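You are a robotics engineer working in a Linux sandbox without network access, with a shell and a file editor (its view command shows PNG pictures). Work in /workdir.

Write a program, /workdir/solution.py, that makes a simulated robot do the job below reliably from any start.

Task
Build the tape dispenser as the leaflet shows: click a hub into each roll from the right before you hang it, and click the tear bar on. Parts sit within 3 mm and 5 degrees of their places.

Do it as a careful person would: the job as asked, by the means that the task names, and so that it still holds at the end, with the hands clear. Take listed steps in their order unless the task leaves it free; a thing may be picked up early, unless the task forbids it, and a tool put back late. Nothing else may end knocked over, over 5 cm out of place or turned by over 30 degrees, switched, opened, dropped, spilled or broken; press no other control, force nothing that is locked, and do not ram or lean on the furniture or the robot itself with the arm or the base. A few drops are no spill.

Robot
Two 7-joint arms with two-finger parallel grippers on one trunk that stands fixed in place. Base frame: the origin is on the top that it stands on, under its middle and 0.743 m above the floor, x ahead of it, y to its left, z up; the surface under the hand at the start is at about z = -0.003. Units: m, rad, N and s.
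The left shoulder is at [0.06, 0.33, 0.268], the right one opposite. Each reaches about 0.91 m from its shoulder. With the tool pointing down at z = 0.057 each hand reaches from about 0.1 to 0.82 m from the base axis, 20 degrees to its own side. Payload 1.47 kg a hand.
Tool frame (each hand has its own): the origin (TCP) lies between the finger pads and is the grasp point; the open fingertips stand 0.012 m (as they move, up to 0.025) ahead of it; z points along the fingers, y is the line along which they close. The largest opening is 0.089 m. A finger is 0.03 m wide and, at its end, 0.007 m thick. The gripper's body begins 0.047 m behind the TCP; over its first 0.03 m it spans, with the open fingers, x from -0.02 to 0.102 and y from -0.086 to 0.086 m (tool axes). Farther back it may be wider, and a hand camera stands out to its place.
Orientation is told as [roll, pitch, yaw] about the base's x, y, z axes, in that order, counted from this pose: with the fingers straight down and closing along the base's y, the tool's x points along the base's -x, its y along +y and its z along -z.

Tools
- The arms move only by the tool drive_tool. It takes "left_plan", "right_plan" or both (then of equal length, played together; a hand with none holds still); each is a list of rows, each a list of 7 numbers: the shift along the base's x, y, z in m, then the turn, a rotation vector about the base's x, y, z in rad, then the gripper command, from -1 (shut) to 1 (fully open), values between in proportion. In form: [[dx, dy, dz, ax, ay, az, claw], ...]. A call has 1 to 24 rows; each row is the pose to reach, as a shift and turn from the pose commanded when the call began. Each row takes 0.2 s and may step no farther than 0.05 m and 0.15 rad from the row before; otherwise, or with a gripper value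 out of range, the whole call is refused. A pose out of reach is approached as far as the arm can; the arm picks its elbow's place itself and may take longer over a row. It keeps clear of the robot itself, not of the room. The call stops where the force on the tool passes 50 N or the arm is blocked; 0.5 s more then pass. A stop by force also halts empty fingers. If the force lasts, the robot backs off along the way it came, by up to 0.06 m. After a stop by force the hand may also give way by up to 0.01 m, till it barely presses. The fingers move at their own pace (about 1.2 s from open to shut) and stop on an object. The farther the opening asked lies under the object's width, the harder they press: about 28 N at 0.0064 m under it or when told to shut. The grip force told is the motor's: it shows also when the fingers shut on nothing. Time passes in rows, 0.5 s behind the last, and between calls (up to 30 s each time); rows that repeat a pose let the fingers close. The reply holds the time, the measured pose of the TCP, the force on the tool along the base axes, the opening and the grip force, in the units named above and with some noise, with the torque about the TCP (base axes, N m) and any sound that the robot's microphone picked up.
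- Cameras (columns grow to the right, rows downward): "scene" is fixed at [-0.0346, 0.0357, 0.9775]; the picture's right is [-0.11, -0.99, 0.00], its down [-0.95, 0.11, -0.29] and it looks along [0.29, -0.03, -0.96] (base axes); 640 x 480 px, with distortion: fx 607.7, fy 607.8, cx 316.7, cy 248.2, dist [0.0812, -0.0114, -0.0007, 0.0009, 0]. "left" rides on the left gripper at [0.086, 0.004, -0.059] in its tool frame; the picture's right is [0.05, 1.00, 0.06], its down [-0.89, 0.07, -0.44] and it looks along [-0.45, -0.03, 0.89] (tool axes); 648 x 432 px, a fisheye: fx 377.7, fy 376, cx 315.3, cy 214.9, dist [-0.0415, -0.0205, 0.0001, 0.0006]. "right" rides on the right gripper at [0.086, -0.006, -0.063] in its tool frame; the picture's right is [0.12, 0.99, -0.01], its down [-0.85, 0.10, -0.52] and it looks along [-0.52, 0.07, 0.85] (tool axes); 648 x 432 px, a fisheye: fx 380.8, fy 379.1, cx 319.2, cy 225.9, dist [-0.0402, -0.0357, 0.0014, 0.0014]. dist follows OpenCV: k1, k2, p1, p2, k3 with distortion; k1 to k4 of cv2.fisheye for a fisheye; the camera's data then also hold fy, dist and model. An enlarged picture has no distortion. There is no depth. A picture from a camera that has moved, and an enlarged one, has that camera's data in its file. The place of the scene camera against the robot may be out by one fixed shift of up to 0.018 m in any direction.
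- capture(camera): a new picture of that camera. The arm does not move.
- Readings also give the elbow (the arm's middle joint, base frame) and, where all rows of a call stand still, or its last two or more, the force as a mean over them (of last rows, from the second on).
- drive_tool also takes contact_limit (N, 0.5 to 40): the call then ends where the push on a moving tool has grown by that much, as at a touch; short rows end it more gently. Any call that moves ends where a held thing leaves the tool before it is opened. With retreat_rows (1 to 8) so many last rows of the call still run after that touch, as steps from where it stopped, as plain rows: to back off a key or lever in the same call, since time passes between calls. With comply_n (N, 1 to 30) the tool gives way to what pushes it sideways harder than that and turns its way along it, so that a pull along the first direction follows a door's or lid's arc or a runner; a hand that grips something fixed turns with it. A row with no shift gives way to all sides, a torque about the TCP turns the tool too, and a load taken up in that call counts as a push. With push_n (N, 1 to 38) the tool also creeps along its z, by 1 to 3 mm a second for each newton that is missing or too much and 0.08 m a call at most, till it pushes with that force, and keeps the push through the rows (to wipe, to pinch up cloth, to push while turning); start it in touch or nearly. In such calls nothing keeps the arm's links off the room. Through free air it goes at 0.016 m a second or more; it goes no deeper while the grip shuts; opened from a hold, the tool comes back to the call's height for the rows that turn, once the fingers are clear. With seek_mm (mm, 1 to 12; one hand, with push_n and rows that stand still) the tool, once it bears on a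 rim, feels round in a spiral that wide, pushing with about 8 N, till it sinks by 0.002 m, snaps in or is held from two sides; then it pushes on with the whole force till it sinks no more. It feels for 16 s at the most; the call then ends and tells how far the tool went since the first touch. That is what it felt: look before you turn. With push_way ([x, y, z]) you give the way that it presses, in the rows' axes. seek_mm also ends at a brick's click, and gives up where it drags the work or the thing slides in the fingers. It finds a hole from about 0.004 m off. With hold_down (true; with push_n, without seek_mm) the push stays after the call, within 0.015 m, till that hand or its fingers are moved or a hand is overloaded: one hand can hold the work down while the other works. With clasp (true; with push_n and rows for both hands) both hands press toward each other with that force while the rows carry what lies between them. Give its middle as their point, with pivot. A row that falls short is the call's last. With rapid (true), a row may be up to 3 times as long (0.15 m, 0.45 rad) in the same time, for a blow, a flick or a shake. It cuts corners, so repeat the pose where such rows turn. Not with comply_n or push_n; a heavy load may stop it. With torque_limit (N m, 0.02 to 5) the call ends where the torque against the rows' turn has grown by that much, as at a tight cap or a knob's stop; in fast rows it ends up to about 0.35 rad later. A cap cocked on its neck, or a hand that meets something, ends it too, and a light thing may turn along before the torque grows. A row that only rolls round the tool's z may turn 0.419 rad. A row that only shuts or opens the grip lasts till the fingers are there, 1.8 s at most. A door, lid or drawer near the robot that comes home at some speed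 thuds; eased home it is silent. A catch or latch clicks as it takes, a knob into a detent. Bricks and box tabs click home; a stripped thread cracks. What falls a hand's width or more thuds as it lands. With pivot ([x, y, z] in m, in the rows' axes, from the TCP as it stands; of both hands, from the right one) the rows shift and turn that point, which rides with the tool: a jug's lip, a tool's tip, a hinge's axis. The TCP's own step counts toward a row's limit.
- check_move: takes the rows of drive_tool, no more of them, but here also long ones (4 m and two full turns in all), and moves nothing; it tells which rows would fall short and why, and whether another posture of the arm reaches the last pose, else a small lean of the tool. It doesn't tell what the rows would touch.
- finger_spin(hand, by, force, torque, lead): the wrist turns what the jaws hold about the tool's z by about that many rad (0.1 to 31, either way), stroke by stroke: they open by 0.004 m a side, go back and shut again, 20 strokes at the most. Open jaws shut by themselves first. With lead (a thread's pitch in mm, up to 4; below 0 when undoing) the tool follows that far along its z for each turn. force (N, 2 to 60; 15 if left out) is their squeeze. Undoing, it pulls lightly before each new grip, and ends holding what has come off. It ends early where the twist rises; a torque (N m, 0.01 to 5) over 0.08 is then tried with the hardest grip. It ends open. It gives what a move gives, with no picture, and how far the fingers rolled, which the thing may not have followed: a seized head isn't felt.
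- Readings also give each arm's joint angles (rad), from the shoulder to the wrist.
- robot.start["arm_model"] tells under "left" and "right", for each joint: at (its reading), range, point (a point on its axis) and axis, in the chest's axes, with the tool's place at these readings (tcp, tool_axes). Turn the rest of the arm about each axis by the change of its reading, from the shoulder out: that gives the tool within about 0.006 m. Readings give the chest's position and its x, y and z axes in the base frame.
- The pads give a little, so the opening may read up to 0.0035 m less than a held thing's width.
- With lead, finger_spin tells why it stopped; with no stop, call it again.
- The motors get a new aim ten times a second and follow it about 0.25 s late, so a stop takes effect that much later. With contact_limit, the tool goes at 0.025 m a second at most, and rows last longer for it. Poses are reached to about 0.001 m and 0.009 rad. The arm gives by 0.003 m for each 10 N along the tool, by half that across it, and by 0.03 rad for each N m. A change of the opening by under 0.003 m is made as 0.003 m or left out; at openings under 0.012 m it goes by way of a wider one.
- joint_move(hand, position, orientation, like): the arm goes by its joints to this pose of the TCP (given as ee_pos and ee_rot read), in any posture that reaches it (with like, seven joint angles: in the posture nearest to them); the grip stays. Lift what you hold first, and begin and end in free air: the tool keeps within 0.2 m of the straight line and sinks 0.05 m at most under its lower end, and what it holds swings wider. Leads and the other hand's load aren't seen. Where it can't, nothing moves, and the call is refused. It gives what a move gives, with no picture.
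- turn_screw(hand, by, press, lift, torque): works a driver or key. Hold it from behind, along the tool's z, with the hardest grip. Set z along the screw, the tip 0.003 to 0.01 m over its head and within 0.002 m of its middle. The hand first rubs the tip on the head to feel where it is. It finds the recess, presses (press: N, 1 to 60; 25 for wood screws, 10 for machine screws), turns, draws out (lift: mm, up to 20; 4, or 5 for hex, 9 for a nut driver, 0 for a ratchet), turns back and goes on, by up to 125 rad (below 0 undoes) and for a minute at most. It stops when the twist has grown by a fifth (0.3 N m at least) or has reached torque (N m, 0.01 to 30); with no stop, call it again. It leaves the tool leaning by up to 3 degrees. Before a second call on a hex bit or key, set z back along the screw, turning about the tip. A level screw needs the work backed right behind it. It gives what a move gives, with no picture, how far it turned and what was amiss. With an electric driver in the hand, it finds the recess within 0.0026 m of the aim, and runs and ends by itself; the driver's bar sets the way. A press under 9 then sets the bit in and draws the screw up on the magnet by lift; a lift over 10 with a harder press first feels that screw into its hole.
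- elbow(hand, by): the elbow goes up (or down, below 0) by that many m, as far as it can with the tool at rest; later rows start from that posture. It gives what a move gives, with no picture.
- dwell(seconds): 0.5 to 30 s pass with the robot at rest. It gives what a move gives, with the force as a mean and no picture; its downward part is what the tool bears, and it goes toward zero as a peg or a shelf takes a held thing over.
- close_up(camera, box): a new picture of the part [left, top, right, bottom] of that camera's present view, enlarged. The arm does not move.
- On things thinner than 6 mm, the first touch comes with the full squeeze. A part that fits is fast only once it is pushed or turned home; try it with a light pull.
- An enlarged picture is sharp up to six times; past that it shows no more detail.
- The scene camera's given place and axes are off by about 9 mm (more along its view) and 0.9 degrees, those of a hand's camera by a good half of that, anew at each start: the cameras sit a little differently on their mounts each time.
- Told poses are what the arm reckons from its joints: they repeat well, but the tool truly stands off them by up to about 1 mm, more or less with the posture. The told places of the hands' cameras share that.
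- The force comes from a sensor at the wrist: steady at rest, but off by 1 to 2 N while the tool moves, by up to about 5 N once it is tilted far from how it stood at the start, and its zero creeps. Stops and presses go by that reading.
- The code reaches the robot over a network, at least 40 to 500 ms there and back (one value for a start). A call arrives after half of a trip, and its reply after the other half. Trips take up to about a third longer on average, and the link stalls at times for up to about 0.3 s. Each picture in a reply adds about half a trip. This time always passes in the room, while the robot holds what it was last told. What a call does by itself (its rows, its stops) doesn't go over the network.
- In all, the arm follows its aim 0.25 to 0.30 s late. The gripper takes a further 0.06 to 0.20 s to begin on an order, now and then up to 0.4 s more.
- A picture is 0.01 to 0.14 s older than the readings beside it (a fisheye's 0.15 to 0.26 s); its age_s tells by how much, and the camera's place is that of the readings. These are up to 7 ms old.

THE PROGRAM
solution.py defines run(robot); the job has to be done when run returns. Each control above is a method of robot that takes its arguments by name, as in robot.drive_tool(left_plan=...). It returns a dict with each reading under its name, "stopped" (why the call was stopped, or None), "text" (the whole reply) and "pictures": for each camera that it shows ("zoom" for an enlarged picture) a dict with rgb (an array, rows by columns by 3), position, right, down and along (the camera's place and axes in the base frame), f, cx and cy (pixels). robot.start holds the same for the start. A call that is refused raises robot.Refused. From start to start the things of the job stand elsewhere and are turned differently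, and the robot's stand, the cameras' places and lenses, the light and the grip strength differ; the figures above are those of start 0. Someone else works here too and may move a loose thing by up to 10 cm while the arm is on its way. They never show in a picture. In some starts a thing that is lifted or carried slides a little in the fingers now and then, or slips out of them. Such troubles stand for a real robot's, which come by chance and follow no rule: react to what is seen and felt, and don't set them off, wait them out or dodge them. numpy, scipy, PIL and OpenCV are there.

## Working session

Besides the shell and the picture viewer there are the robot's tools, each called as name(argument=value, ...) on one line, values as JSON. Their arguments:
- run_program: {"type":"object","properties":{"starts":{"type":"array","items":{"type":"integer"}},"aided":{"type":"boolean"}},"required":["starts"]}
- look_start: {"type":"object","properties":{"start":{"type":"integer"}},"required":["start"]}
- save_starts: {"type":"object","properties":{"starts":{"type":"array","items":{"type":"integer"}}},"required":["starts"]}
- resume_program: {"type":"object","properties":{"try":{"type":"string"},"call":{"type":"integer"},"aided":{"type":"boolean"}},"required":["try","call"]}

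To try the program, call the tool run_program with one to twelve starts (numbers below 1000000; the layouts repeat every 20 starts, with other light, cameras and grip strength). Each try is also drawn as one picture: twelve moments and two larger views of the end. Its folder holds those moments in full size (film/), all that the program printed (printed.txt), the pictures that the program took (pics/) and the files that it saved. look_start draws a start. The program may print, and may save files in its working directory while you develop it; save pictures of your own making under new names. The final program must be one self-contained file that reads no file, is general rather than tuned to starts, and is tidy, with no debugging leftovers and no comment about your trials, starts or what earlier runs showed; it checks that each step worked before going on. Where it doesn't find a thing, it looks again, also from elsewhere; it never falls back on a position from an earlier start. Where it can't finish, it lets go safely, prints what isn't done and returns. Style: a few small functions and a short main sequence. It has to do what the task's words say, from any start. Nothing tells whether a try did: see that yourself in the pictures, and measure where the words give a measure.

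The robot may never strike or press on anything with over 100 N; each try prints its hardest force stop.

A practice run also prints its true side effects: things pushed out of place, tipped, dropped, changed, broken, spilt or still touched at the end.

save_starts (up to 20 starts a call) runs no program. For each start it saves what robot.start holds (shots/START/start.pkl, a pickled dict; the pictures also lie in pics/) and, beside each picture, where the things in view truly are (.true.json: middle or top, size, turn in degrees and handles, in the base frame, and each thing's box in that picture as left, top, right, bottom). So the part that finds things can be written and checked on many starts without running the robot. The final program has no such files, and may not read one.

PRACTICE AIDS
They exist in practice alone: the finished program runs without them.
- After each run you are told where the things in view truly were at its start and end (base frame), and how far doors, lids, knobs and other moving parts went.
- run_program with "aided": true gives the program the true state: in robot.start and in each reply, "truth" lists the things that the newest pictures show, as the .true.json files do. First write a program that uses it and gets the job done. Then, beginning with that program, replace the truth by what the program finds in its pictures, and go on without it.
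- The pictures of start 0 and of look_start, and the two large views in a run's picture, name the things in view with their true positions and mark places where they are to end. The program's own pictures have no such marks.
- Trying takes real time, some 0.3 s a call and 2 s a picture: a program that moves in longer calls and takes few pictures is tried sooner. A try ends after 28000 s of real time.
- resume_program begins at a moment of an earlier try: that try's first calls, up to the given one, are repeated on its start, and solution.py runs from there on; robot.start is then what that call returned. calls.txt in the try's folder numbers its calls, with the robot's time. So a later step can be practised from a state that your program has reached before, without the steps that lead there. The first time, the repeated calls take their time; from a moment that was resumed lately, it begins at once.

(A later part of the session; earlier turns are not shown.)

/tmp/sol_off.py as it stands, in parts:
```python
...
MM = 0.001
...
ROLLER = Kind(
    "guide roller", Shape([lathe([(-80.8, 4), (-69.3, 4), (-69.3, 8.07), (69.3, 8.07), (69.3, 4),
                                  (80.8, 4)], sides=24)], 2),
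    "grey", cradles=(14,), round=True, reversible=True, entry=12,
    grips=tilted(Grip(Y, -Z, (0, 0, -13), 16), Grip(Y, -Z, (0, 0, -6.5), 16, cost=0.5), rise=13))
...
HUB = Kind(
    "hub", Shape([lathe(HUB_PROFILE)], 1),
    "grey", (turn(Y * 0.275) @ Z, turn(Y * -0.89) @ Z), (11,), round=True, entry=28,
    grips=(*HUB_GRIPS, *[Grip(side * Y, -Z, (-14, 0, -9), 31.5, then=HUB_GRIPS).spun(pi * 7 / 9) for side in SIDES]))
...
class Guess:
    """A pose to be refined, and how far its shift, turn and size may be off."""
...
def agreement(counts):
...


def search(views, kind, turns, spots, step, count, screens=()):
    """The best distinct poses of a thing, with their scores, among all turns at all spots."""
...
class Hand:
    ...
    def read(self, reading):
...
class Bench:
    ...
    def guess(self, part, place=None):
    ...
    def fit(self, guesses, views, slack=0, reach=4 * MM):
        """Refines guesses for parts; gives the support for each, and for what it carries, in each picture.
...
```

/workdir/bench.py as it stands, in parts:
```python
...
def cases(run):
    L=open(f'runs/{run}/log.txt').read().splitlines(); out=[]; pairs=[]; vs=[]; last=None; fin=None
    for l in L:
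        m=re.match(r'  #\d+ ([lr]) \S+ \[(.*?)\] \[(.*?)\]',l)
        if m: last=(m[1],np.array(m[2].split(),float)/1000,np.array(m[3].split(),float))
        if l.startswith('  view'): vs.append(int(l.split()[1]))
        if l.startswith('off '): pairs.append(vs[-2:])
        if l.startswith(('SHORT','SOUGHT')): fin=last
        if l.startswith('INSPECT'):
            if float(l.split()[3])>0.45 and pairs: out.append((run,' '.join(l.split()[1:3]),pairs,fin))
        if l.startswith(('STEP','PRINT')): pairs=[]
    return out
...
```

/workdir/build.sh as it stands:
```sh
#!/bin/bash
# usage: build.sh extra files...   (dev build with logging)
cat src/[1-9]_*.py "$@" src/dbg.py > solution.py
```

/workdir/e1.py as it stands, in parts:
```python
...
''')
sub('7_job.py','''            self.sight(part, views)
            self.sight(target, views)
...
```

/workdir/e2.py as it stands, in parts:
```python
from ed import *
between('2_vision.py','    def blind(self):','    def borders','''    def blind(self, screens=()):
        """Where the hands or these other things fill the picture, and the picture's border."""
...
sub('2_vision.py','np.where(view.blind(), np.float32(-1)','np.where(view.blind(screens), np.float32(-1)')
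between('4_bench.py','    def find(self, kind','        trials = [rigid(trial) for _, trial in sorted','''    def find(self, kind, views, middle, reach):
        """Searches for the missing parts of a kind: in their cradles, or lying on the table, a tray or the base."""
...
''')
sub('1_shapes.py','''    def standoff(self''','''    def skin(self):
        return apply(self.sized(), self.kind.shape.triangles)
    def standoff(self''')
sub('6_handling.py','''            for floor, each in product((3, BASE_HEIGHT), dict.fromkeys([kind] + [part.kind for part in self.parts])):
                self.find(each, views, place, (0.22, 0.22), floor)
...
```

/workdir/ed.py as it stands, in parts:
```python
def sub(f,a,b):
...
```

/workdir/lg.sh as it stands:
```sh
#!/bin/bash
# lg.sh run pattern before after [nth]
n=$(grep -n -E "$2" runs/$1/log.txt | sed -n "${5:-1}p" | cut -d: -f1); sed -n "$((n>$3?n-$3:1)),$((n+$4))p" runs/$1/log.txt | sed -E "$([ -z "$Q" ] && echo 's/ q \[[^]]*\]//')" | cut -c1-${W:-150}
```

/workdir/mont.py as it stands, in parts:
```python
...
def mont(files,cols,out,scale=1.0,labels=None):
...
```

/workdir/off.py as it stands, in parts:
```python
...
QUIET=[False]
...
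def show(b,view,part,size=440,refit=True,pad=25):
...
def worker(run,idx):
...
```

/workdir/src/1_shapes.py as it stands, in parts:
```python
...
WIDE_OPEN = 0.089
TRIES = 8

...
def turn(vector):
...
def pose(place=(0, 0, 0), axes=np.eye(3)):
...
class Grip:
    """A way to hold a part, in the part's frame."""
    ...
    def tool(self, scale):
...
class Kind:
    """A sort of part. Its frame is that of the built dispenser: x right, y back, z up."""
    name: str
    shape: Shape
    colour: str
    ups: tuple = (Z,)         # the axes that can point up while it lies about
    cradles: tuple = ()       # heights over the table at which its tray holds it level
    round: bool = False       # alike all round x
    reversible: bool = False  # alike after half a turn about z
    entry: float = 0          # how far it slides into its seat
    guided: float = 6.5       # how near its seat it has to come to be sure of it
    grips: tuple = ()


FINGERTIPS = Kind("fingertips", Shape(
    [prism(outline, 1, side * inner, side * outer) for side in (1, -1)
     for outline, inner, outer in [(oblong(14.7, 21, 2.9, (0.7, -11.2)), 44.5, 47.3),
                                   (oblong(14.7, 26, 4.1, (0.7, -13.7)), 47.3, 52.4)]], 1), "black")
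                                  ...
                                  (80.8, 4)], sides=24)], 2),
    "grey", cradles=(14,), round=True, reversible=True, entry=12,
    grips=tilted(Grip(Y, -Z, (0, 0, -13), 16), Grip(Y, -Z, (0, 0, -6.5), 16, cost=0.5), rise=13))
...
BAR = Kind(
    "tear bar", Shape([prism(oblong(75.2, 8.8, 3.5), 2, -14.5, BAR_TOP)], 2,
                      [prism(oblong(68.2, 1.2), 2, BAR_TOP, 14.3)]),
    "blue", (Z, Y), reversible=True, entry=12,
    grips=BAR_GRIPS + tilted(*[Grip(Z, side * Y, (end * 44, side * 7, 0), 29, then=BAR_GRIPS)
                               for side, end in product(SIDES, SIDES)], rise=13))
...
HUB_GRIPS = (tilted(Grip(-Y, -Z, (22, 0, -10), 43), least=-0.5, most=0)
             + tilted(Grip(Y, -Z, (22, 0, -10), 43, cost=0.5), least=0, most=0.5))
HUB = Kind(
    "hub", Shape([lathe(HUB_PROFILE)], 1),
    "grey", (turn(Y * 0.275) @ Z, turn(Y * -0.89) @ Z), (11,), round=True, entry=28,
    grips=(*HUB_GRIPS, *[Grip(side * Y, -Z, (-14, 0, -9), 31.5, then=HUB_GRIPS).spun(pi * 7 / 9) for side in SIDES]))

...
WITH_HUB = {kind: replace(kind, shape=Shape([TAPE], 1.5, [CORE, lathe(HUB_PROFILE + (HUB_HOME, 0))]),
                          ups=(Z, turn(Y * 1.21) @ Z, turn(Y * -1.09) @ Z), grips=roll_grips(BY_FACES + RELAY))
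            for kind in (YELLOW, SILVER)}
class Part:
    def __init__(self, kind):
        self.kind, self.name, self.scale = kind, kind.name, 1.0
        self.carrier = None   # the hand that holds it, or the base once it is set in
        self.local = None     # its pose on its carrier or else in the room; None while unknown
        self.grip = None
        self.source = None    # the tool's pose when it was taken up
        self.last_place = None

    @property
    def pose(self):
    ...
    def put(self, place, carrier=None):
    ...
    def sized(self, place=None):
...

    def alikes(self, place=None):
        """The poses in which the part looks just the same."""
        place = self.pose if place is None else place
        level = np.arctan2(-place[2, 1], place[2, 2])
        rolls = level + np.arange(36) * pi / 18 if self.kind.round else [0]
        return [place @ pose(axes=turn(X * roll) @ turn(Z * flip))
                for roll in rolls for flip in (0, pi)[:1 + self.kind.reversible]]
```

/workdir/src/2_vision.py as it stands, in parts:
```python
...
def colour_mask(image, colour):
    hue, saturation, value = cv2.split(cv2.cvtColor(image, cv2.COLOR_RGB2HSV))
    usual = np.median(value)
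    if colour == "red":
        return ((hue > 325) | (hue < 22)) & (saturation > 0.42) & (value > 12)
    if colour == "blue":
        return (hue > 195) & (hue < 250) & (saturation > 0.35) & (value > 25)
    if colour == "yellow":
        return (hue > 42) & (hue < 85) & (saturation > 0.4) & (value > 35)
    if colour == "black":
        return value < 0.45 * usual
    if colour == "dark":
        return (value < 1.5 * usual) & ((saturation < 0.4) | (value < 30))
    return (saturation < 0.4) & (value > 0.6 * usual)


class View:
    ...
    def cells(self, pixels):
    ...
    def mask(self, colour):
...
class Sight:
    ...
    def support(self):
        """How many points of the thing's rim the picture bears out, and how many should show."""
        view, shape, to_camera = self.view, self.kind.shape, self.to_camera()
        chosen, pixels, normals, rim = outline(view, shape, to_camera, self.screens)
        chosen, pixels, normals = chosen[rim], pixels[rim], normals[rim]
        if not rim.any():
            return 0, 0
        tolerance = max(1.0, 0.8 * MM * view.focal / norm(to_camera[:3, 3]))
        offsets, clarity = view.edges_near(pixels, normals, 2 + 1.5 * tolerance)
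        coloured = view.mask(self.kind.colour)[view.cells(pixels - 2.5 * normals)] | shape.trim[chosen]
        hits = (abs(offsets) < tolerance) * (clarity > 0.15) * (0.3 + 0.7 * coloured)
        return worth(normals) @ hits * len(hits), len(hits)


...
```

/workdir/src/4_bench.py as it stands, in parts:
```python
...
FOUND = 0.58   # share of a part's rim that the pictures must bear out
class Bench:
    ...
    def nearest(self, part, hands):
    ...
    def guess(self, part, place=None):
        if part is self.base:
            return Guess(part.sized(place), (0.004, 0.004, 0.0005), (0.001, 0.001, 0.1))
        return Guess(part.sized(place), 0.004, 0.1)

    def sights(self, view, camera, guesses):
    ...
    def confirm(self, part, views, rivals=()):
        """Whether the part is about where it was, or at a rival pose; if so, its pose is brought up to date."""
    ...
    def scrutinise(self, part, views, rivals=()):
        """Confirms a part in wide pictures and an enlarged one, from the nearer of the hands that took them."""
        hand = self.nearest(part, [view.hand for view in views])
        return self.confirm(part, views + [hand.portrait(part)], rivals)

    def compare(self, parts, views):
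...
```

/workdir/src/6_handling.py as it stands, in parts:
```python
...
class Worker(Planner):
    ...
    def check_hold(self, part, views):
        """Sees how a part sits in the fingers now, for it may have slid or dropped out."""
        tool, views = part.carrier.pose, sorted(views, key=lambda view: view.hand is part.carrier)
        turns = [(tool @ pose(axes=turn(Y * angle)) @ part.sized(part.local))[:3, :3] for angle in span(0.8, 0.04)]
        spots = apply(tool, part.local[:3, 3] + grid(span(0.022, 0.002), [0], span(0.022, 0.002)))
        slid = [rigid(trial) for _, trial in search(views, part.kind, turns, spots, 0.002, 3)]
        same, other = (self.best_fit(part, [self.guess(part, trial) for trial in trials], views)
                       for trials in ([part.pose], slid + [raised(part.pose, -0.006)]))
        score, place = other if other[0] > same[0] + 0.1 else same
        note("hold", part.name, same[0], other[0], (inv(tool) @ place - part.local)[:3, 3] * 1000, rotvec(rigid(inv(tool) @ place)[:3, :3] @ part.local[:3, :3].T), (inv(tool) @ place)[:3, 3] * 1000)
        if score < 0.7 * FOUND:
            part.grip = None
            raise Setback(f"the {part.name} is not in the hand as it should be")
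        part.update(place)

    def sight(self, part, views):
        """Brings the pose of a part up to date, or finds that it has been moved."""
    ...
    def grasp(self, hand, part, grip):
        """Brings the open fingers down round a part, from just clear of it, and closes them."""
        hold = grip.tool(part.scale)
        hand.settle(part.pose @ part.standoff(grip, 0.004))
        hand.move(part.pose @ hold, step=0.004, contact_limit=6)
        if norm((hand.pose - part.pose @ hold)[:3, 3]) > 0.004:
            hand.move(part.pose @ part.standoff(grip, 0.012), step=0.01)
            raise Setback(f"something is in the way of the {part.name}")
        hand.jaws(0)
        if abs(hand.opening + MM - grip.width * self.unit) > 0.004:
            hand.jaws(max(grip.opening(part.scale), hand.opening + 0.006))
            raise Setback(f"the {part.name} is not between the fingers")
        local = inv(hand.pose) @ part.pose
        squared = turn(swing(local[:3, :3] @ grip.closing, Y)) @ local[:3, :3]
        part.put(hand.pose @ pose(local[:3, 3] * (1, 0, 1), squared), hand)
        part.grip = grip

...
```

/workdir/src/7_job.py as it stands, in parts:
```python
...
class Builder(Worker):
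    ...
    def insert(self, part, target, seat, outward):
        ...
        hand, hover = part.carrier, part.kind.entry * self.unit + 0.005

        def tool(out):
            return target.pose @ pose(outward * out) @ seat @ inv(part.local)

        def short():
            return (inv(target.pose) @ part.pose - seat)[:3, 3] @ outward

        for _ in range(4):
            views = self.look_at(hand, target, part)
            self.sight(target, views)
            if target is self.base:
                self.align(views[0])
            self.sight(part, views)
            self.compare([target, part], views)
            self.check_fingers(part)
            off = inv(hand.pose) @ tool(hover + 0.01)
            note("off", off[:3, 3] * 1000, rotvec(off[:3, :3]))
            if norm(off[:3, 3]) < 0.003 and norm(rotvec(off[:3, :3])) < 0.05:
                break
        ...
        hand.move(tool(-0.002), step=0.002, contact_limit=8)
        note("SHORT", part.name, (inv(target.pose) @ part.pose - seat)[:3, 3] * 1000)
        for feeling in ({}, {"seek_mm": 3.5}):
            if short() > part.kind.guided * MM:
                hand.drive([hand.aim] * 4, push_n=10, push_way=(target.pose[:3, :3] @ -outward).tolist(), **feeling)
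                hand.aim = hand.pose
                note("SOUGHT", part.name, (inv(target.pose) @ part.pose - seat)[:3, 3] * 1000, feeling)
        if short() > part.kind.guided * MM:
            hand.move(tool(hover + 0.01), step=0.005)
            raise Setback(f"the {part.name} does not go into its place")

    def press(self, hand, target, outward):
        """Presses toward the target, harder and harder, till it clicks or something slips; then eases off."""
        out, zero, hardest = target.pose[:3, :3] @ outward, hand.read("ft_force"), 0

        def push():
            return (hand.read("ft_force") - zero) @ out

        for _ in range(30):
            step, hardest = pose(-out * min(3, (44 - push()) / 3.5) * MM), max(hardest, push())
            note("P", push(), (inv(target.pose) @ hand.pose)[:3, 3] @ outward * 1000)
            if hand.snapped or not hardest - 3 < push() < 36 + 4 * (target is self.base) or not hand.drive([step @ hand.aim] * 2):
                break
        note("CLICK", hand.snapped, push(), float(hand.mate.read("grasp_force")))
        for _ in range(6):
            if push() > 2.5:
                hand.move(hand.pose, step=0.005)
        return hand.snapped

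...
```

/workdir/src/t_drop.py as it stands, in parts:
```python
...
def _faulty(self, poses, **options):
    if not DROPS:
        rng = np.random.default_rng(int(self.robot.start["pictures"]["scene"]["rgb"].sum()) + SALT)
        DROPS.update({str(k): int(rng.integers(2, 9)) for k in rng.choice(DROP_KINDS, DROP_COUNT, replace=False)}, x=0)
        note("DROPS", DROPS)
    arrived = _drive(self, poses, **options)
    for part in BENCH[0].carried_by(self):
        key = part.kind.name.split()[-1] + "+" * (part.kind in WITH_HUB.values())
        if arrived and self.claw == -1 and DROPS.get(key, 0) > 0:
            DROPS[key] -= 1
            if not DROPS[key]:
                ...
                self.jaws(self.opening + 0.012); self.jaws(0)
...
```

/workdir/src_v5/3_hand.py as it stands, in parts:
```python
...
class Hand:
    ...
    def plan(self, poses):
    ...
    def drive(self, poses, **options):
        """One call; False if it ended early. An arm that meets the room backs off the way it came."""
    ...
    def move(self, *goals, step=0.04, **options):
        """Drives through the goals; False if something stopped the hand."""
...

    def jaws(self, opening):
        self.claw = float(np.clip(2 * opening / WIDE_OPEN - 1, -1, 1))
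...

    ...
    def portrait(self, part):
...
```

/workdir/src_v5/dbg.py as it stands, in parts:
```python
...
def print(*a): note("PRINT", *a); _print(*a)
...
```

View /workdir/v/a.png

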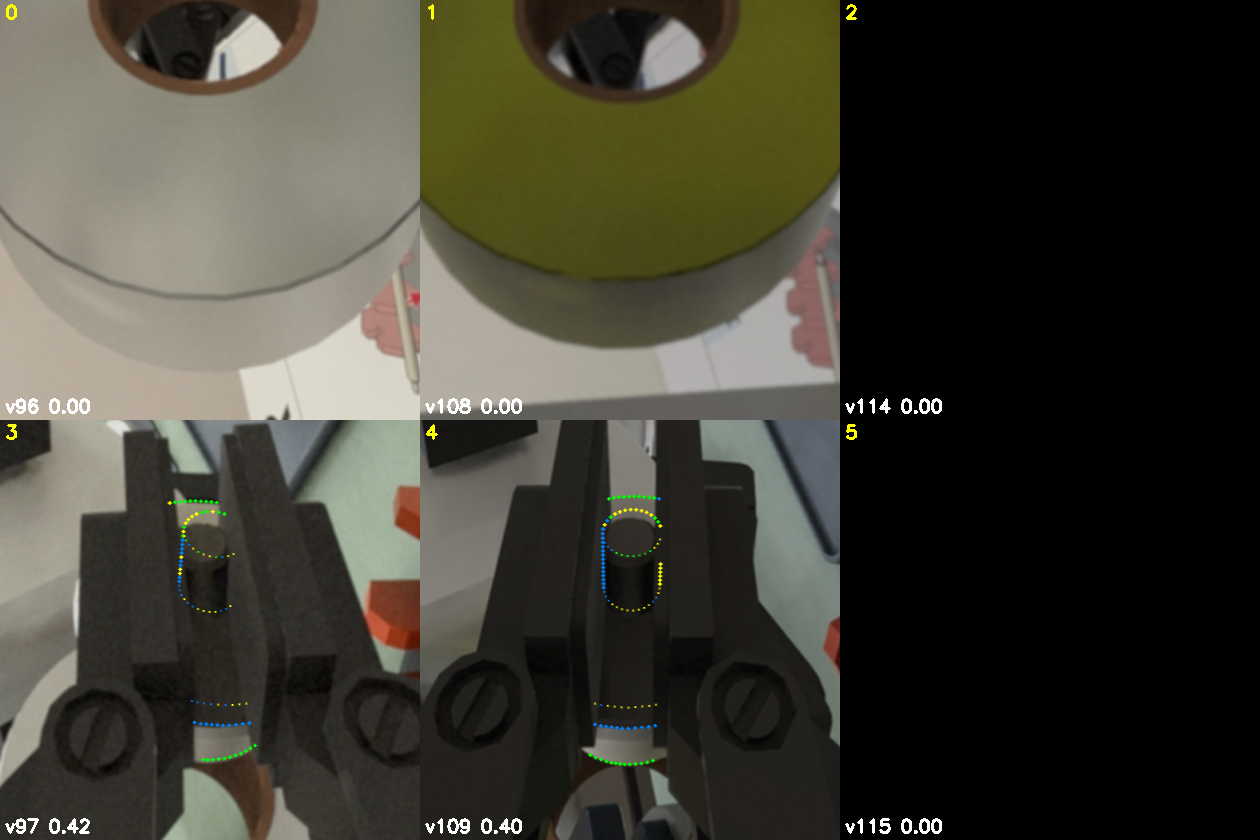

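```bash
cd /workdir && rm -f v/a.png; python3 -c "
from off import *
b,views=worker('033_start105',[112,113]); hub=[p for p in b.parts if p.kind is HUB and p.carrier][0]
ims=[show(b,w,hub,420,True,40) for w in views]
b,views=worker('033_start107',[int(x) for x in __import__('re').findall(r'  view (\d+)',open('runs/033_start107/log.txt').read().split('roller is not in the hand')[0])[-2:]]); hub=[p for p in b.parts if p.kind is ROLLER][0]
ims+=[show(b,w,hub,420,True,40) for w in views[1:]]
mont(ims,3,'/workdir/v/a.png',1)"; cat runs/03[123]*/log.txt | grep "^hold" | python3 -c "
import sys,re,collections,numpy as np
D=collections.defaultdict(list)
for l in sys.stdin:
    m=re.match(r'hold (\D+) ([\d.]+) ([\d.]+)',l); D[m[1]].append(max(float(m[2]),float(m[3])))
for k,v in D.items(): print(k,len(v),np.sort(v)[:8],np.median(v))"
```

```text
side plate 168 [0.172 0.486 0.503 0.508 0.51  0.533 0.55  0.556] 0.716
guide roller 40 [0.353 0.568 0.632 0.635 0.685 0.701 0.713 0.715] 0.771
tear bar 55 [0.483 0.489 0.507 0.517 0.52  0.52  0.528 0.529] 0.786
hub 82 [0.396 0.42  0.424 0.429 0.463 0.476 0.488 0.489] 0.7324999999999999
silver roll 92 [0.578 0.597 0.605 0.634 0.64  0.657 0.732 0.768] 0.881
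yellow roll 78 [0.664 0.673 0.686 0.692 0.703 0.726 0.727 0.729] 0.839
```

View /workdir/v/a.png

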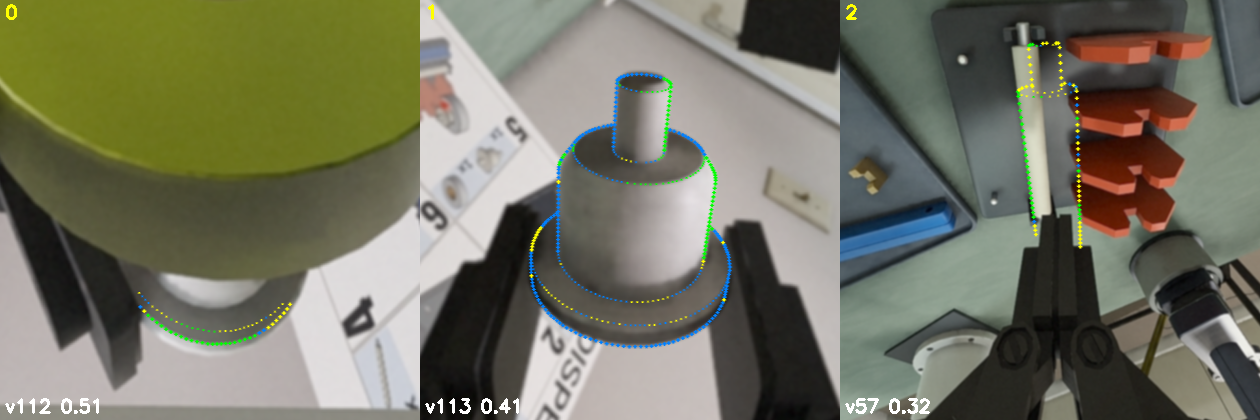

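```bash
cd /workdir && for r in 033_start105 033_start117; do W=110 ./lg.sh $r "CLICK" 2 7 1; done; W=110 ./lg.sh 033_start110 "CLICK False" 2 9 1
```

```text
  #249 l 468.9 [420.6 -49.3 41.5] [-0.002 0 1.82] F [-12.2, 12.9, 28.0] w 16.9  heard: snap
P 27.9 29.8
CLICK True 27.9 0
  #250 l 470.4 [420.6 -49.3 41.5] [-0.002 0.002 1.82] F [-0.7, 0.1, -0.3] w 16.9 
  #251 l 472 [420.6 -49.3 41.5] [-0.002 0.002 1.82] F [-0.6, 0.0, -0.4] w 27.4 
  #252 l 473.7 [420.5 -49.5 111.9] [-0.002 0.002 1.82] F [-0.8, 0.0, -0.5] w 27.4 
  #253 l 475.9 [420.5 -49.5 111.6] [-0.002 0.002 1.82] F [-0.8, 0.0, -0.5] w 88.9 
STEP hub of the silver roll
chose 1.22 left [0.448 -0.212 0.045] [-0.251 -0.034 0] -1.43
  #254 l 480.5 [420.5 -49.5 111.6] [-0.002 0.002 1.82] F [-0.8, 0.0, -0.5] w 83.9 
  #260 l 469.5 [286.8 7 39.8] [-0.005 -0.001 1.45] F [-7.5, 9.8, 33.2] w 17.6  heard: snap
P 32.5 30.5
CLICK True 32.5 0.1
  #261 l 470.9 [286.7 7.1 39.8] [-0.005 0 1.45] F [2.3, -2.3, -0.9] w 17.6 
  #262 l 472.6 [286.6 7.6 39.7] [-0.005 0 1.45] F [-0.1, 0.7, 0.3] w 28.1 
  #263 l 474.2 [285.8 7.9 109.8] [-0.005 0 1.45] F [-0.2, 0.7, 0.3] w 28.1 
  #264 l 476.5 [285.9 7.7 110.1] [-0.007 0 1.45] F [-0.3, 0.7, 0.3] w 88.7 
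STEP hub of the silver roll
chose 1.17 left [0.346 -0.202 0.042] [-0.004 0 0] -1.69
  #265 l 480.7 [285.9 7.6 110.1] [-0.007 0 1.45] F [-0.3, 0.7, 0.3] w 88.7 
  #443 r 830 [352.1 -142 183.4] [1.32 0.407 0.338] F [-29.5, -8.4, 21.8] w 16.3 
P 36.6 30.3
CLICK False 36.6 27.1
  #444 r 831.7 [345.2 -143.3 185.2] [1.32 0.41 0.349] F [-16.7, -12.0, 14.5] w 16.3 
  #445 r 832.9 [341.4 -145.7 186] [1.32 0.412 0.349] F [-11.3, -10.6, 12.0] w 16 
  #446 r 834 [339 -147.5 187] [1.32 0.41 0.346] F [-8.4, -8.8, 10.9] w 16 
  #447 r 835 [336.9 -149.3 187.6] [1.32 0.41 0.346] F [-6.1, -7.1, 10.0] w 16 
  #448 r 836.1 [335.3 -150.6 188.1] [1.32 0.41 0.346] F [-5.1, -5.8, 8.6] w 16 
  #449 r 837.1 [334 -151.3 188.5] [1.32 0.412 0.345] F [-4.3, -4.0, 6.2] w 16.3 
  #450 r 839 [333.6 -150.3 188.8] [1.32 0.408 0.345] F [-4.7, -2.5, 9.4] w 9.5 
  #451 r 841.8 [290.3 -164 206.4] [1.32 0.412 0.344] F [-0.3, -0.7, 0.2] w 9.5 
PRINT Setback: the hub does not click in from this side.
```

```bash
cd /workdir && cat > e3.py <<'EOF'
from ed import *
sub('1_shapes.py','TRIES = 8','TRIES = 12')
sub('1_shapes.py','''HUB = Kind(
''','''BY_PIN = tuple(replace(grip, tips=(32, 0, -10), width=10, cost=grip.cost + 4) for grip in HUB_GRIPS)
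HUB = Kind(
''')
sub('1_shapes.py','''    grips=(*HUB_GRIPS, *[Grip(side * Y''','''    grips=(*HUB_GRIPS, *BY_PIN,
           *[Grip(side * Y''')
sub('1_shapes.py','''        self.last_place = None
''','''        self.last_place = None
        self.misses = 0       # how often it did not go into its place
''')
sub('3_hand.py','''    def jaws(self''','''    def relax(self):
        """Both hands stop pushing, where they are."""
        self.drive([self.pose] * 3, **self.mate.plan([self.mate.pose] * 3))
        self.mate.aim = self.mate.pose

    def jaws(self''')
sub('4_bench.py','''        return Guess(part.sized(place), 0.004, 0.1)
''','''        if part.carrier is not None and part.grip in BY_PIN:   # the fingers hide it
            return Guess(part.sized(), 0, 0)
        return Guess(part.sized(place), 0.004, 0.1)
''')
sub('4_bench.py','''        hand = self.nearest(part, [view.hand for view in views])
        return self.confirm(part, views + [hand.portrait(part)], rivals)
''','''        views = views + [self.nearest(part, [view.hand for view in views]).portrait(part)]
        there, up = self.confirm(part, views, rivals), np.eye(3)[abs(part.pose[2, :3]).argmax()]
        return there and self.confirm(part, views, [part.pose @ pose(axes=turn(pi * up))])
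''')
sub('4_bench.py','''"""Confirms a part in wide pictures and an enlarged one, from the nearer of the hands that took them."""''','''"""Confirms a part, and which way round it lies, in wide pictures and an enlarged one."""''')
sub('6_handling.py','''        if score < 0.7 * FOUND:
            part.grip = None''','''        if part.carrier.opening < 0.003 or score < FOUND * (0.35 if part.kind is HUB else 0.7):
            part.grip = None''')
sub('7_job.py','''        for _ in range(6):
            if push() > 2.5:
                hand.move(hand.pose, step=0.005)
''','''        for _ in range(4):
            if push() > 2.5:
                hand.relax()
''')
sub('7_job.py','''            hand.move(tool(hover + 0.01), step=0.005)
            raise''','''            hand.move(tool(hover + 0.01), step=0.005)
            part.misses += 1
            if part.misses % 3 == 0:
                part.grip = None
            raise''')
sub('7_job.py','''            hand.jaws(0)
            hub.put(''','''            hand.jaws(0)
            hub.grip = BY_PIN[0]
            self.sight(roll, [hand.mate.portrait(roll)])
            hub.put(''')
EOF
python3 e3.py; cat > t17.py <<'EOF'
from off import *
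for idx,after in (([60,61,62],63),([64,65,66],67)):
    b,views=worker('033_start102',idx+[after]); views=views[:-1]
    bar=[p for p in b.parts if p.kind is BAR][0]; print(bar.pose[:3,2])
    up=np.eye(3)[abs(bar.pose[2,:3]).argmax()]
    b.confirm(bar,views,[bar.pose@pose(axes=turn(pi*up))]); print(bar.pose[:3,2])
EOF
python3 t17.py | cut -c1-120; awk '/PRINT DROP roll\+/{f=1} /STEP hub of the y/{f=0} f' runs/033_start117/log.txt | grep -E "PRINT|found|hold|SHORT|SOUGHT|INSPECT|^off" | cut -c1-130 | head -40
```

```text
[ 0.131 -0.984  0.121]
confirm tear bar [0.333 0.819 0.724] [194.000 232.000 223.000] [-0.289 0.381 3.209 5.060 -38.374 5.122]
confirm tear bar [0.441 0.403 0.475] [198.000 209.000 209.000] [0.019 0.351 0.556 -122.582 -43.374 -20.175]
confirm tear bar [0.317 0.629 0.480] [192.000 229.000 214.000] [-0.461 1.617 8.110 22.324 -153.274 20.153]
confirm tear bar [0.885 0.511 0.516] [225.000 220.000 221.000] [-1.354 1.006 11.904 202.196 -94.121 61.520]
confirm tear bar [0.200 0.670 0.721] [202.000 235.000 219.000] [2.334 0.437 6.306 17.394 -126.463 15.234]
confirm tear bar [0.220 0.465 0.550] [191.000 220.000 219.000] [0.073 4.029 5.115 256.077 -19.327 53.544]
[ 0.131 -0.984  0.121]
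[-0.2    0.976  0.086]
confirm tear bar [0.685 0.669 0.676] [260.000 244.000 244.000] [0.421 -1.018 1.289 -95.678 -26.584 -34.385]
confirm tear bar [0.175 0.403 0.393] [236.000 259.000 255.000] [0.930 0.031 -0.213 -33.858 15.304 -8.730]
confirm tear bar [0.313 0.488 0.453] [260.000 221.000 220.000] [-4.713 -6.232 24.303 -191.932 -173.693 -105.154]
confirm tear bar [0.315 0.520 0.480] [185.000 175.000 174.000] [-0.238 5.140 -2.267 53.064 110.716 33.392]
confirm tear bar [0.583 0.395 0.596] [260.000 242.000 241.000] [5.234 -0.442 0.141 -47.710 -13.110 -16.466]
confirm tear bar [0.440 0.522 0.593] [261.000 220.000 220.000] [-0.302 -0.711 5.744 105.816 -35.194 29.778]
[-0.167  0.986 -0.013]
PRINT DROP roll+ [177 -20 132]
PRINT Setback: the left hand did not arrive: the held thing left the tool.
PRINT Setback: no silver roll is to be found.
found silver roll [0.173 -0.026 0.058] [-0.007 0.026 1]
hold silver roll 0.567 0.578 [-0.262 -0.17 0.635] [-0.006 0.006 0.003] [-0.805 -0.17 47.8]
off [-11.1 -0.519 36.6] [0.019 -0.002 0.011]
hold silver roll 0.634 0.64 [0.679 -0.456 -1.19] [0.019 -0.004 0.013] [-1.03 0.266 47.1]
off [0.534 -1.39 -0.528] [-0.021 0 -0.008]
SHORT silver roll [-0.376 -0.295 32.9]
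SOUGHT silver roll [-1.38 -0.537 32.7] {}
SOUGHT silver roll [-1.92 -0.848 32.5] {'seek_mm': 3.5}
PRINT Setback: the silver roll does not go into its place.
hold silver roll 0.605 0.605 [1.27 -0.704 -0.318] [-0.008 0.017 0.023] [-1.23 -0.564 47.4]
off [-12.4 -0.833 33.7] [0.026 0.007 -0.014]
hold silver roll 0.634 0.628 [1.06 -0.132 -0.642] [0.006 0 0.002] [-1.1 -0.079 47.3]
off [0.384 -0.024 -0.383] [-0.019 0.001 0.015]
SHORT silver roll [-0.653 -0.799 32.8]
SOUGHT silver roll [-1.62 -0.931 32.7] {}
SOUGHT silver roll [-1.2 -0.537 32.9] {'seek_mm': 3.5}
PRINT Setback: the silver roll does not go into its place.
hold silver roll 0.582 0.597 [0.893 -0.847 -0.211] [0.004 -0.001 0.02] [-1.39 -0.702 47.8]
off [-17.4 -0.609 32.8] [-0.004 0.006 -0.026]
hold silver roll 0.616 0.657 [1.04 0.415 -0.536] [-0.008 -0.021 -0.005] [-1.2 -0.334 47.5]
off [-0.474 -0.057 -0.436] [0.004 0.003 0.002]
SHORT silver roll [0.36 0.481 33.5]
SOUGHT silver roll [-0.156 -0.467 16.8] {}
SOUGHT silver roll [-0.344 -0.118 0.109] {'seek_mm': 3.5}
INSPECT silver roll 0.384 0.814 [1.64 0.768 -0.521] 0.335
```

```bash
cd /workdir && cat > e4.py <<'EOF'
from ed import *
sub('4_bench.py','''        there, up = self.confirm(part, views, rivals), np.eye(3)[abs(part.pose[2, :3]).argmax()]
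        return there and self.confirm(part, views, [part.pose @ pose(axes=turn(pi * up))])
''','''        return self.confirm(part, views, rivals) and self.confirm(part, views, [part.turned_round()])
''')
sub('1_shapes.py','''    def alikes(self''','''    def turned_round(self):
        """Its pose after half a turn about the upright axis through the middle of its body."""
        middle, up = pose(np.mean(self.kind.shape.boxes[0], 0)), np.eye(3)[abs(self.pose[2, :3]).argmax()]
        return self.pose @ middle @ pose(axes=turn(pi * up)) @ inv(middle)

    def alikes(self''')
sub('1_shapes.py','cradles=(14,)','cradles=(14, 32)')
sub('1_shapes.py','''turn(Y * -1.09) @ Z), grips=''','''turn(Y * -1.09) @ Z), cradles=(29,),
                          grips=''')
sub('1_shapes.py','at which its tray holds it level','at which its tray or its seat holds it level')
EOF
python3 e4.py; sed -i 's/\[bar.pose@pose(axes=turn(pi\*up))\]/[bar.turned_round()]/' t17.py; python3 t17.py | cut -c1-50; ./build.sh src/t_drop.py; grep -n "def \|^class " dry.py | head -20; timeout 500 python3 dry.py "[1]" "[3,12]" 2>&1 | tail -5 | cut -c1-200
```

```text
[ 0.131 -0.984  0.121]
confirm tear bar [0.333 0.819 0.724] [194.000 232.
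confirm tear bar [0.473 0.661 0.700] [226.000 231.
confirm tear bar [0.317 0.629 0.480] [192.000 229.
confirm tear bar [0.885 0.511 0.516] [225.000 220.
confirm tear bar [0.200 0.670 0.721] [202.000 235.
confirm tear bar [0.220 0.465 0.550] [191.000 220.
[ 0.131 -0.984  0.121]
[-0.2    0.976  0.086]
confirm tear bar [0.685 0.669 0.676] [260.000 244.
confirm tear bar [0.782 0.813 0.699] [261.000 223.
confirm tear bar [0.313 0.488 0.453] [260.000 221.
confirm tear bar [0.315 0.520 0.480] [185.000 175.
confirm tear bar [0.583 0.395 0.596] [260.000 242.
confirm tear bar [0.440 0.522 0.593] [261.000 220.
[-0.167  0.986 -0.013]
4:class Refused(Exception): pass
5:class DryRobot:
7:    def __init__(s,n):
9:    def set(s,h,T):
12:    def drive_tool(s,**k):
19:    def where(s):
23:class Dry(Builder):
24:    def survey(b):
30:    def sight(b,*a): pass
31:    def compare(b,*a): pass
32:    def look_at(b,*a): return []
33:    def inspect(b,*a): pass
34:    def review(b,*a): pass
35:    def press(b,h,*a): h.snapped=True; return True
36:    def grasp(b,hand,part,grip): b.log.append(hand.name[0].upper()+part.name.split()[-1][:3]+str(round(grip.width))); hand.width=grip.width*b.unit; super().grasp(hand,part,grip)
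37:    def choose(b,options):
41:def scene(n,seed):
59:def cupboard(b,h,T):
63:def one(a,full=False):
66:    def nt(*a):
    for s in p.imap(one,[(n,s) for s in seeds for n in ns]): print(s)
             ~~~~~~^^^^^^^^^^^^^^^^^^^^^^^^^^^^^^^^^^^^^^^^
    raise value
IndexError: list index out of range
```

```bash
cd /workdir && sed -i 's/^    def compare(b,\*a): pass/    def compare(b,*a): pass\n    def align(b,*a): pass/; s/def look_at(b,\*a): return \[\]/def look_at(b,*a): return [0]/' dry.py && sed -i 's/^class Dry(Builder):/Hand.portrait=lambda *a:0\nclass Dry(Builder):/' dry.py && cat > t18.py <<'EOF'
from off import *
import re
QUIET[0]=True
for r in sorted(glob.glob('runs/0[123]*/log.txt')):
    run=r.split('/')[1]; T=open(r).read()
    m=re.search(r'found tear bar \[.*?\] \[(.*?)\]',T)
    if not m or abs(float(m[1].split()[2]))>0.5: continue
    vs=[int(x) for x in re.findall(r'  view (\d+)',T[:m.start()])]
    try: b,views=worker(run,list(range(8))+[vs[-1],vs[-1]+1])
    except Exception as e: print(run,'skip'); continue
    views=views[:-1]; bar=[p for p in b.parts if p.kind is BAR][0]
    for P in (bar.pose,bar.turned_round()):
        c=sum(b.fit({bar:b.guess(bar,P)},views,reach=5*MM).values())
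        print(run,round(agreement(c),2),np.array([agreement(x) for x in c]).round(2))
EOF
python3 t18.py;  timeout 500 python3 dry.py "[1]" "[3,12]" 2>&1 | tail -5 | cut -c1-200
```

```text
021_start7 0.85 [0.77 0.67 0.   0.57 0.96 0.96 0.96 0.   0.  ]
021_start7 0.69 [0.45 0.46 0.   0.37 0.88 0.93 0.89 0.   0.  ]
024_start22 0.84 [0.77 0.91 0.79 0.81 0.95 0.91 0.57 0.03 0.03]
024_start22 0.62 [0.71 0.72 0.65 0.59 0.59 0.59 0.35 0.   0.  ]
031_start32 0.88 [0.89 0.8  0.67 0.9  0.89 0.05 0.89 0.   0.94]
031_start32 0.69 [0.88 0.61 0.64 0.43 0.57 0.   0.8  0.   0.76]
032_start39 0.87 [0.83 0.63 0.   0.8  0.78 0.93 0.87 0.   0.95]
032_start39 0.65 [0.58 0.45 0.   0.62 0.55 0.69 0.63 0.   0.84]
033_start102 0.9 [0.76 0.95 0.83 0.8  0.89 0.45 0.96 0.   0.96]
033_start102 0.68 [0.55 0.71 0.63 0.6  0.7  0.24 0.76 0.   0.72]
033_start107 0.75 [0.6  0.78 0.96 0.42 0.51 0.   0.93 0.14 0.94]
033_start107 0.81 [0.57 0.81 0.96 0.67 0.58 0.   0.96 0.28 0.96]
3/1 rows 1556 23s Lrol80 Rhub43 Lrol80 Rhub43 
12/1 rows 1726 27s Lrol80 Rhub43 Lrol80 Rhub43 
```

```bash
cd /workdir && awk '/STEP tear bar/{f=1} /STEP hub/{f=0} f' runs/033_start107/log.txt | grep -E "PRINT|found|hold|SHORT|SOUGHT|CLICK|  view|left the" | sed -E 's/ q \[[^]]*\]//'| cut -c1-110 | tr '\n' ';' ; grep -B9 -m1 "found tear bar" runs/033_start107/log.txt | cut -c1-100; cat > t19.py <<'EOF'
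from off import *
import re
QUIET[0]=True
run='033_start107'; T=open(f'runs/{run}/log.txt').read()
m=re.search(r'found tear bar',T); vs=[int(x) for x in re.findall(r'  view (\d+)',T[:m.start()])]
v2=[int(x) for x in re.findall(r'  view (\d+)',T[:T.index('tear bar is not where')])][-1]
b,views=worker(run,[vs[-1],v2]); bar=[p for p in b.parts if p.kind is BAR][0]
ims=[show(b,views[0],bar,420)]; last=show(b,views[1],bar,420,False); bar.put(bar.turned_round()); ims+=[show(b,views[0],bar,420),last]
mont(ims,3,'/workdir/v/a.png',1)
EOF
rm -f v/a.png; python3 t19.py
```

```text
  view 70 left;  view 71 left;PRINT Setback: the tear bar is not where it was.;  view 72 left;  view 73 left;  view 74 left;found tear bar [0.292 0.212 0.012] [0.001 1 0.019];  view 75 left;  view 76 left;  view 77 left;  view 78 right;hold tear bar 0.653 0.658 [0.542 0.749 2.63] [0.001 -0.005 -0.002] [44.9 0.749 35.6];  view 79 left;  view 80 right;hold tear bar 0.813 0.814 [-1.58 -0.277 -1.49] [-0.001 0.01 0.003] [-1.07 -0.277 13.1];  view 81 left;  view 82 right;hold tear bar 0.917 0.889 [1.74 1.1 -2.45] [-0.041 0.007 -0.002] [-0.958 0.06 12.2];SHORT tear bar [-0.532 -1.02 2.08];CLICK True 18.9 0.1;confirm side plate [0.75 0.834 0.835 0.863 0.812 0 0.866 0 0.914] [226 223 219 214 122 0 220 0 220] 
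found side plate [0.45 0.255 0.042] [-0.002 0.001 1]
fits tear bar [0.749 0.773 0.452 0.583 0.625 0.587 0.413 0.374]
  view 12 left
confirm tear bar [0.634 0.779 0.951 0.457 0.519 0 0.926 0.191 0.938] [261 260 260 261 261 0 248 22 2
confirm tear bar [0.569 0.791 0.961 0.504 0.573 0 0.961 0.235 0.961] [260 260 248 259 260 0 247 15 2
confirm tear bar [0.683 0.797 0.961 0.467 0.532 0 0.926 0.13 0.778] [261 260 247 261 261 0 248 23 24
confirm tear bar [0.575 0.419 0.498 0.451 0.543 0 0.48 0.342 0.359] [331 331 331 331 331 0 331 15 33
confirm tear bar [0.454 0.67 0.613 0.367 0.351 0 0.654 0 0.618] [261 260 260 262 261 0 248 6 248] [-
found tear bar [0.297 0.208 0.012] [0.005 1 -0.019]
```

View /workdir/v/a.png

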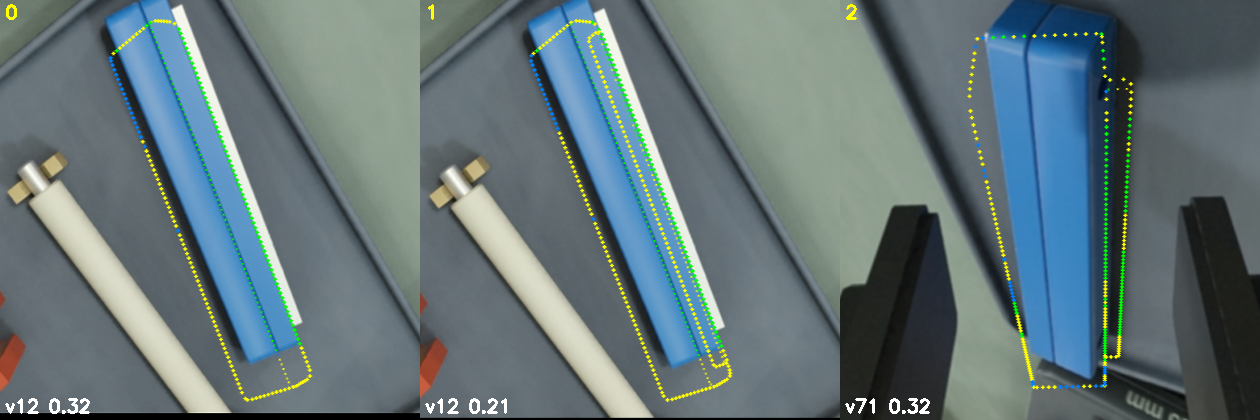

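```bash
cd /workdir && cat > e5.py <<'EOF'
from ed import *
sub('1_shapes.py','''    grips: tuple = ()


FINGERTIPS''','''    grips: tuple = ()
    trim: str = "any"         # the colour of its trim


FINGERTIPS''')
sub('1_shapes.py','"blue", (Z, Y), reversible=True, entry=12,','"blue", (Z, Y), reversible=True, entry=12, trim="grey",')
sub('2_vision.py','''    return (saturation < 0.4) & (value > 0.6 * usual)
''','''    if colour == "grey":
        return (saturation < 0.4) & (value > 0.6 * usual)
    return value >= 0
''')
sub('2_vision.py','''        coloured = view.mask(self.kind.colour)[view.cells(pixels - 2.5 * normals)] | shape.trim[chosen]
''','''        inside = view.cells(pixels - 2.5 * normals)
        coloured = view.mask(self.kind.colour)[inside] | shape.trim[chosen] & view.mask(self.kind.trim)[inside]
''')
EOF
python3 e5.py; python3 t18.py; cat > t20.py <<'EOF'
from off import *
import re
from multiprocessing import Pool
QUIET[0]=True
def one(run):
    T=open(f'runs/{run}/log.txt').read()
    m=re.search(r'found tear bar \[.*?\] \[(.*?)\]',T)
    vs=[int(x) for x in re.findall(r'  view (\d+)',T[:m.start()])]
    out=[run]
    b,views=worker(run,list(range(8))+[vs[-1],vs[-1]+1])
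    views=views[:-1]; bar=[p for p in b.parts if p.kind is BAR][0]
    for trim in ('any','grey'):
        BAR.trim=trim
        c=sum(b.fit({bar:b.guess(bar)},views,reach=5*MM).values()); out+=[round(float(agreement(c)),2),round(float(agreement(c[-1])),2)]
    return out
with Pool(2) as p:
    for o in p.map(one,[r[5:] for r in sorted(glob.glob('runs/03[123]*'))]): print(*o)
EOF
python3 t20.py | paste - - -
```

```text
021_start7 0.85 [0.77 0.67 0.   0.57 0.96 0.96 0.96 0.   0.  ]
021_start7 0.61 [0.44 0.44 0.   0.35 0.75 0.83 0.75 0.   0.  ]
024_start22 0.84 [0.77 0.91 0.79 0.81 0.95 0.91 0.57 0.03 0.03]
024_start22 0.62 [0.71 0.72 0.65 0.59 0.59 0.59 0.35 0.   0.  ]
031_start32 0.88 [0.89 0.8  0.67 0.9  0.89 0.05 0.89 0.   0.94]
031_start32 0.69 [0.88 0.61 0.64 0.43 0.57 0.   0.8  0.   0.74]
032_start39 0.87 [0.83 0.63 0.   0.8  0.78 0.93 0.87 0.   0.95]
032_start39 0.61 [0.58 0.45 0.   0.62 0.55 0.69 0.54 0.   0.64]
033_start102 0.9 [0.76 0.95 0.82 0.8  0.89 0.45 0.96 0.   0.96]
033_start102 0.67 [0.55 0.71 0.63 0.6  0.7  0.24 0.68 0.   0.72]
033_start107 0.71 [0.46 0.78 0.96 0.42 0.51 0.   0.93 0.14 0.8 ]
033_start107 0.81 [0.57 0.81 0.96 0.67 0.58 0.   0.96 0.28 0.96]
031_start32 0.88 0.94 0.88 0.94	031_start34 0.89 0.97 0.89 0.97	031_start35 0.83 0.97 0.83 0.97
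031_start38 0.91 0.97 0.91 0.97	031_start41 0.75 0.96 0.75 0.96	031_start69 0.57 0.97 0.57 0.97
032_start28 0.93 0.87 0.93 0.87	032_start31 0.89 0.97 0.89 0.97	032_start33 0.85 0.95 0.85 0.95
032_start36 0.81 0.93 0.81 0.93	032_start39 0.87 0.95 0.87 0.95	032_start44 0.69 0.86 0.69 0.86
033_start100 0.83 0.95 0.83 0.95	033_start102 0.9 0.96 0.9 0.96	033_start105 0.91 0.93 0.91 0.93
033_start107 0.75 0.94 0.71 0.8	033_start110 0.84 0.87 0.84 0.87	033_start117 0.67 0.97 0.67 0.97
```

```bash
cd /workdir && sed -i 's/^SALT, DROP_COUNT, DROP_KINDS = .*/SALT, DROP_COUNT, DROP_KINDS = 1, 3, ["plate", "roller", "bar", "hub", "roll", "roll+"]/; s/rng.integers(2, 9)/rng.integers(2, 6)/' src/t_drop.py && ./build.sh src/t_drop.py && python3 -c "import ast;ast.parse(open('solution.py').read())"
```

```text
(no output)
```

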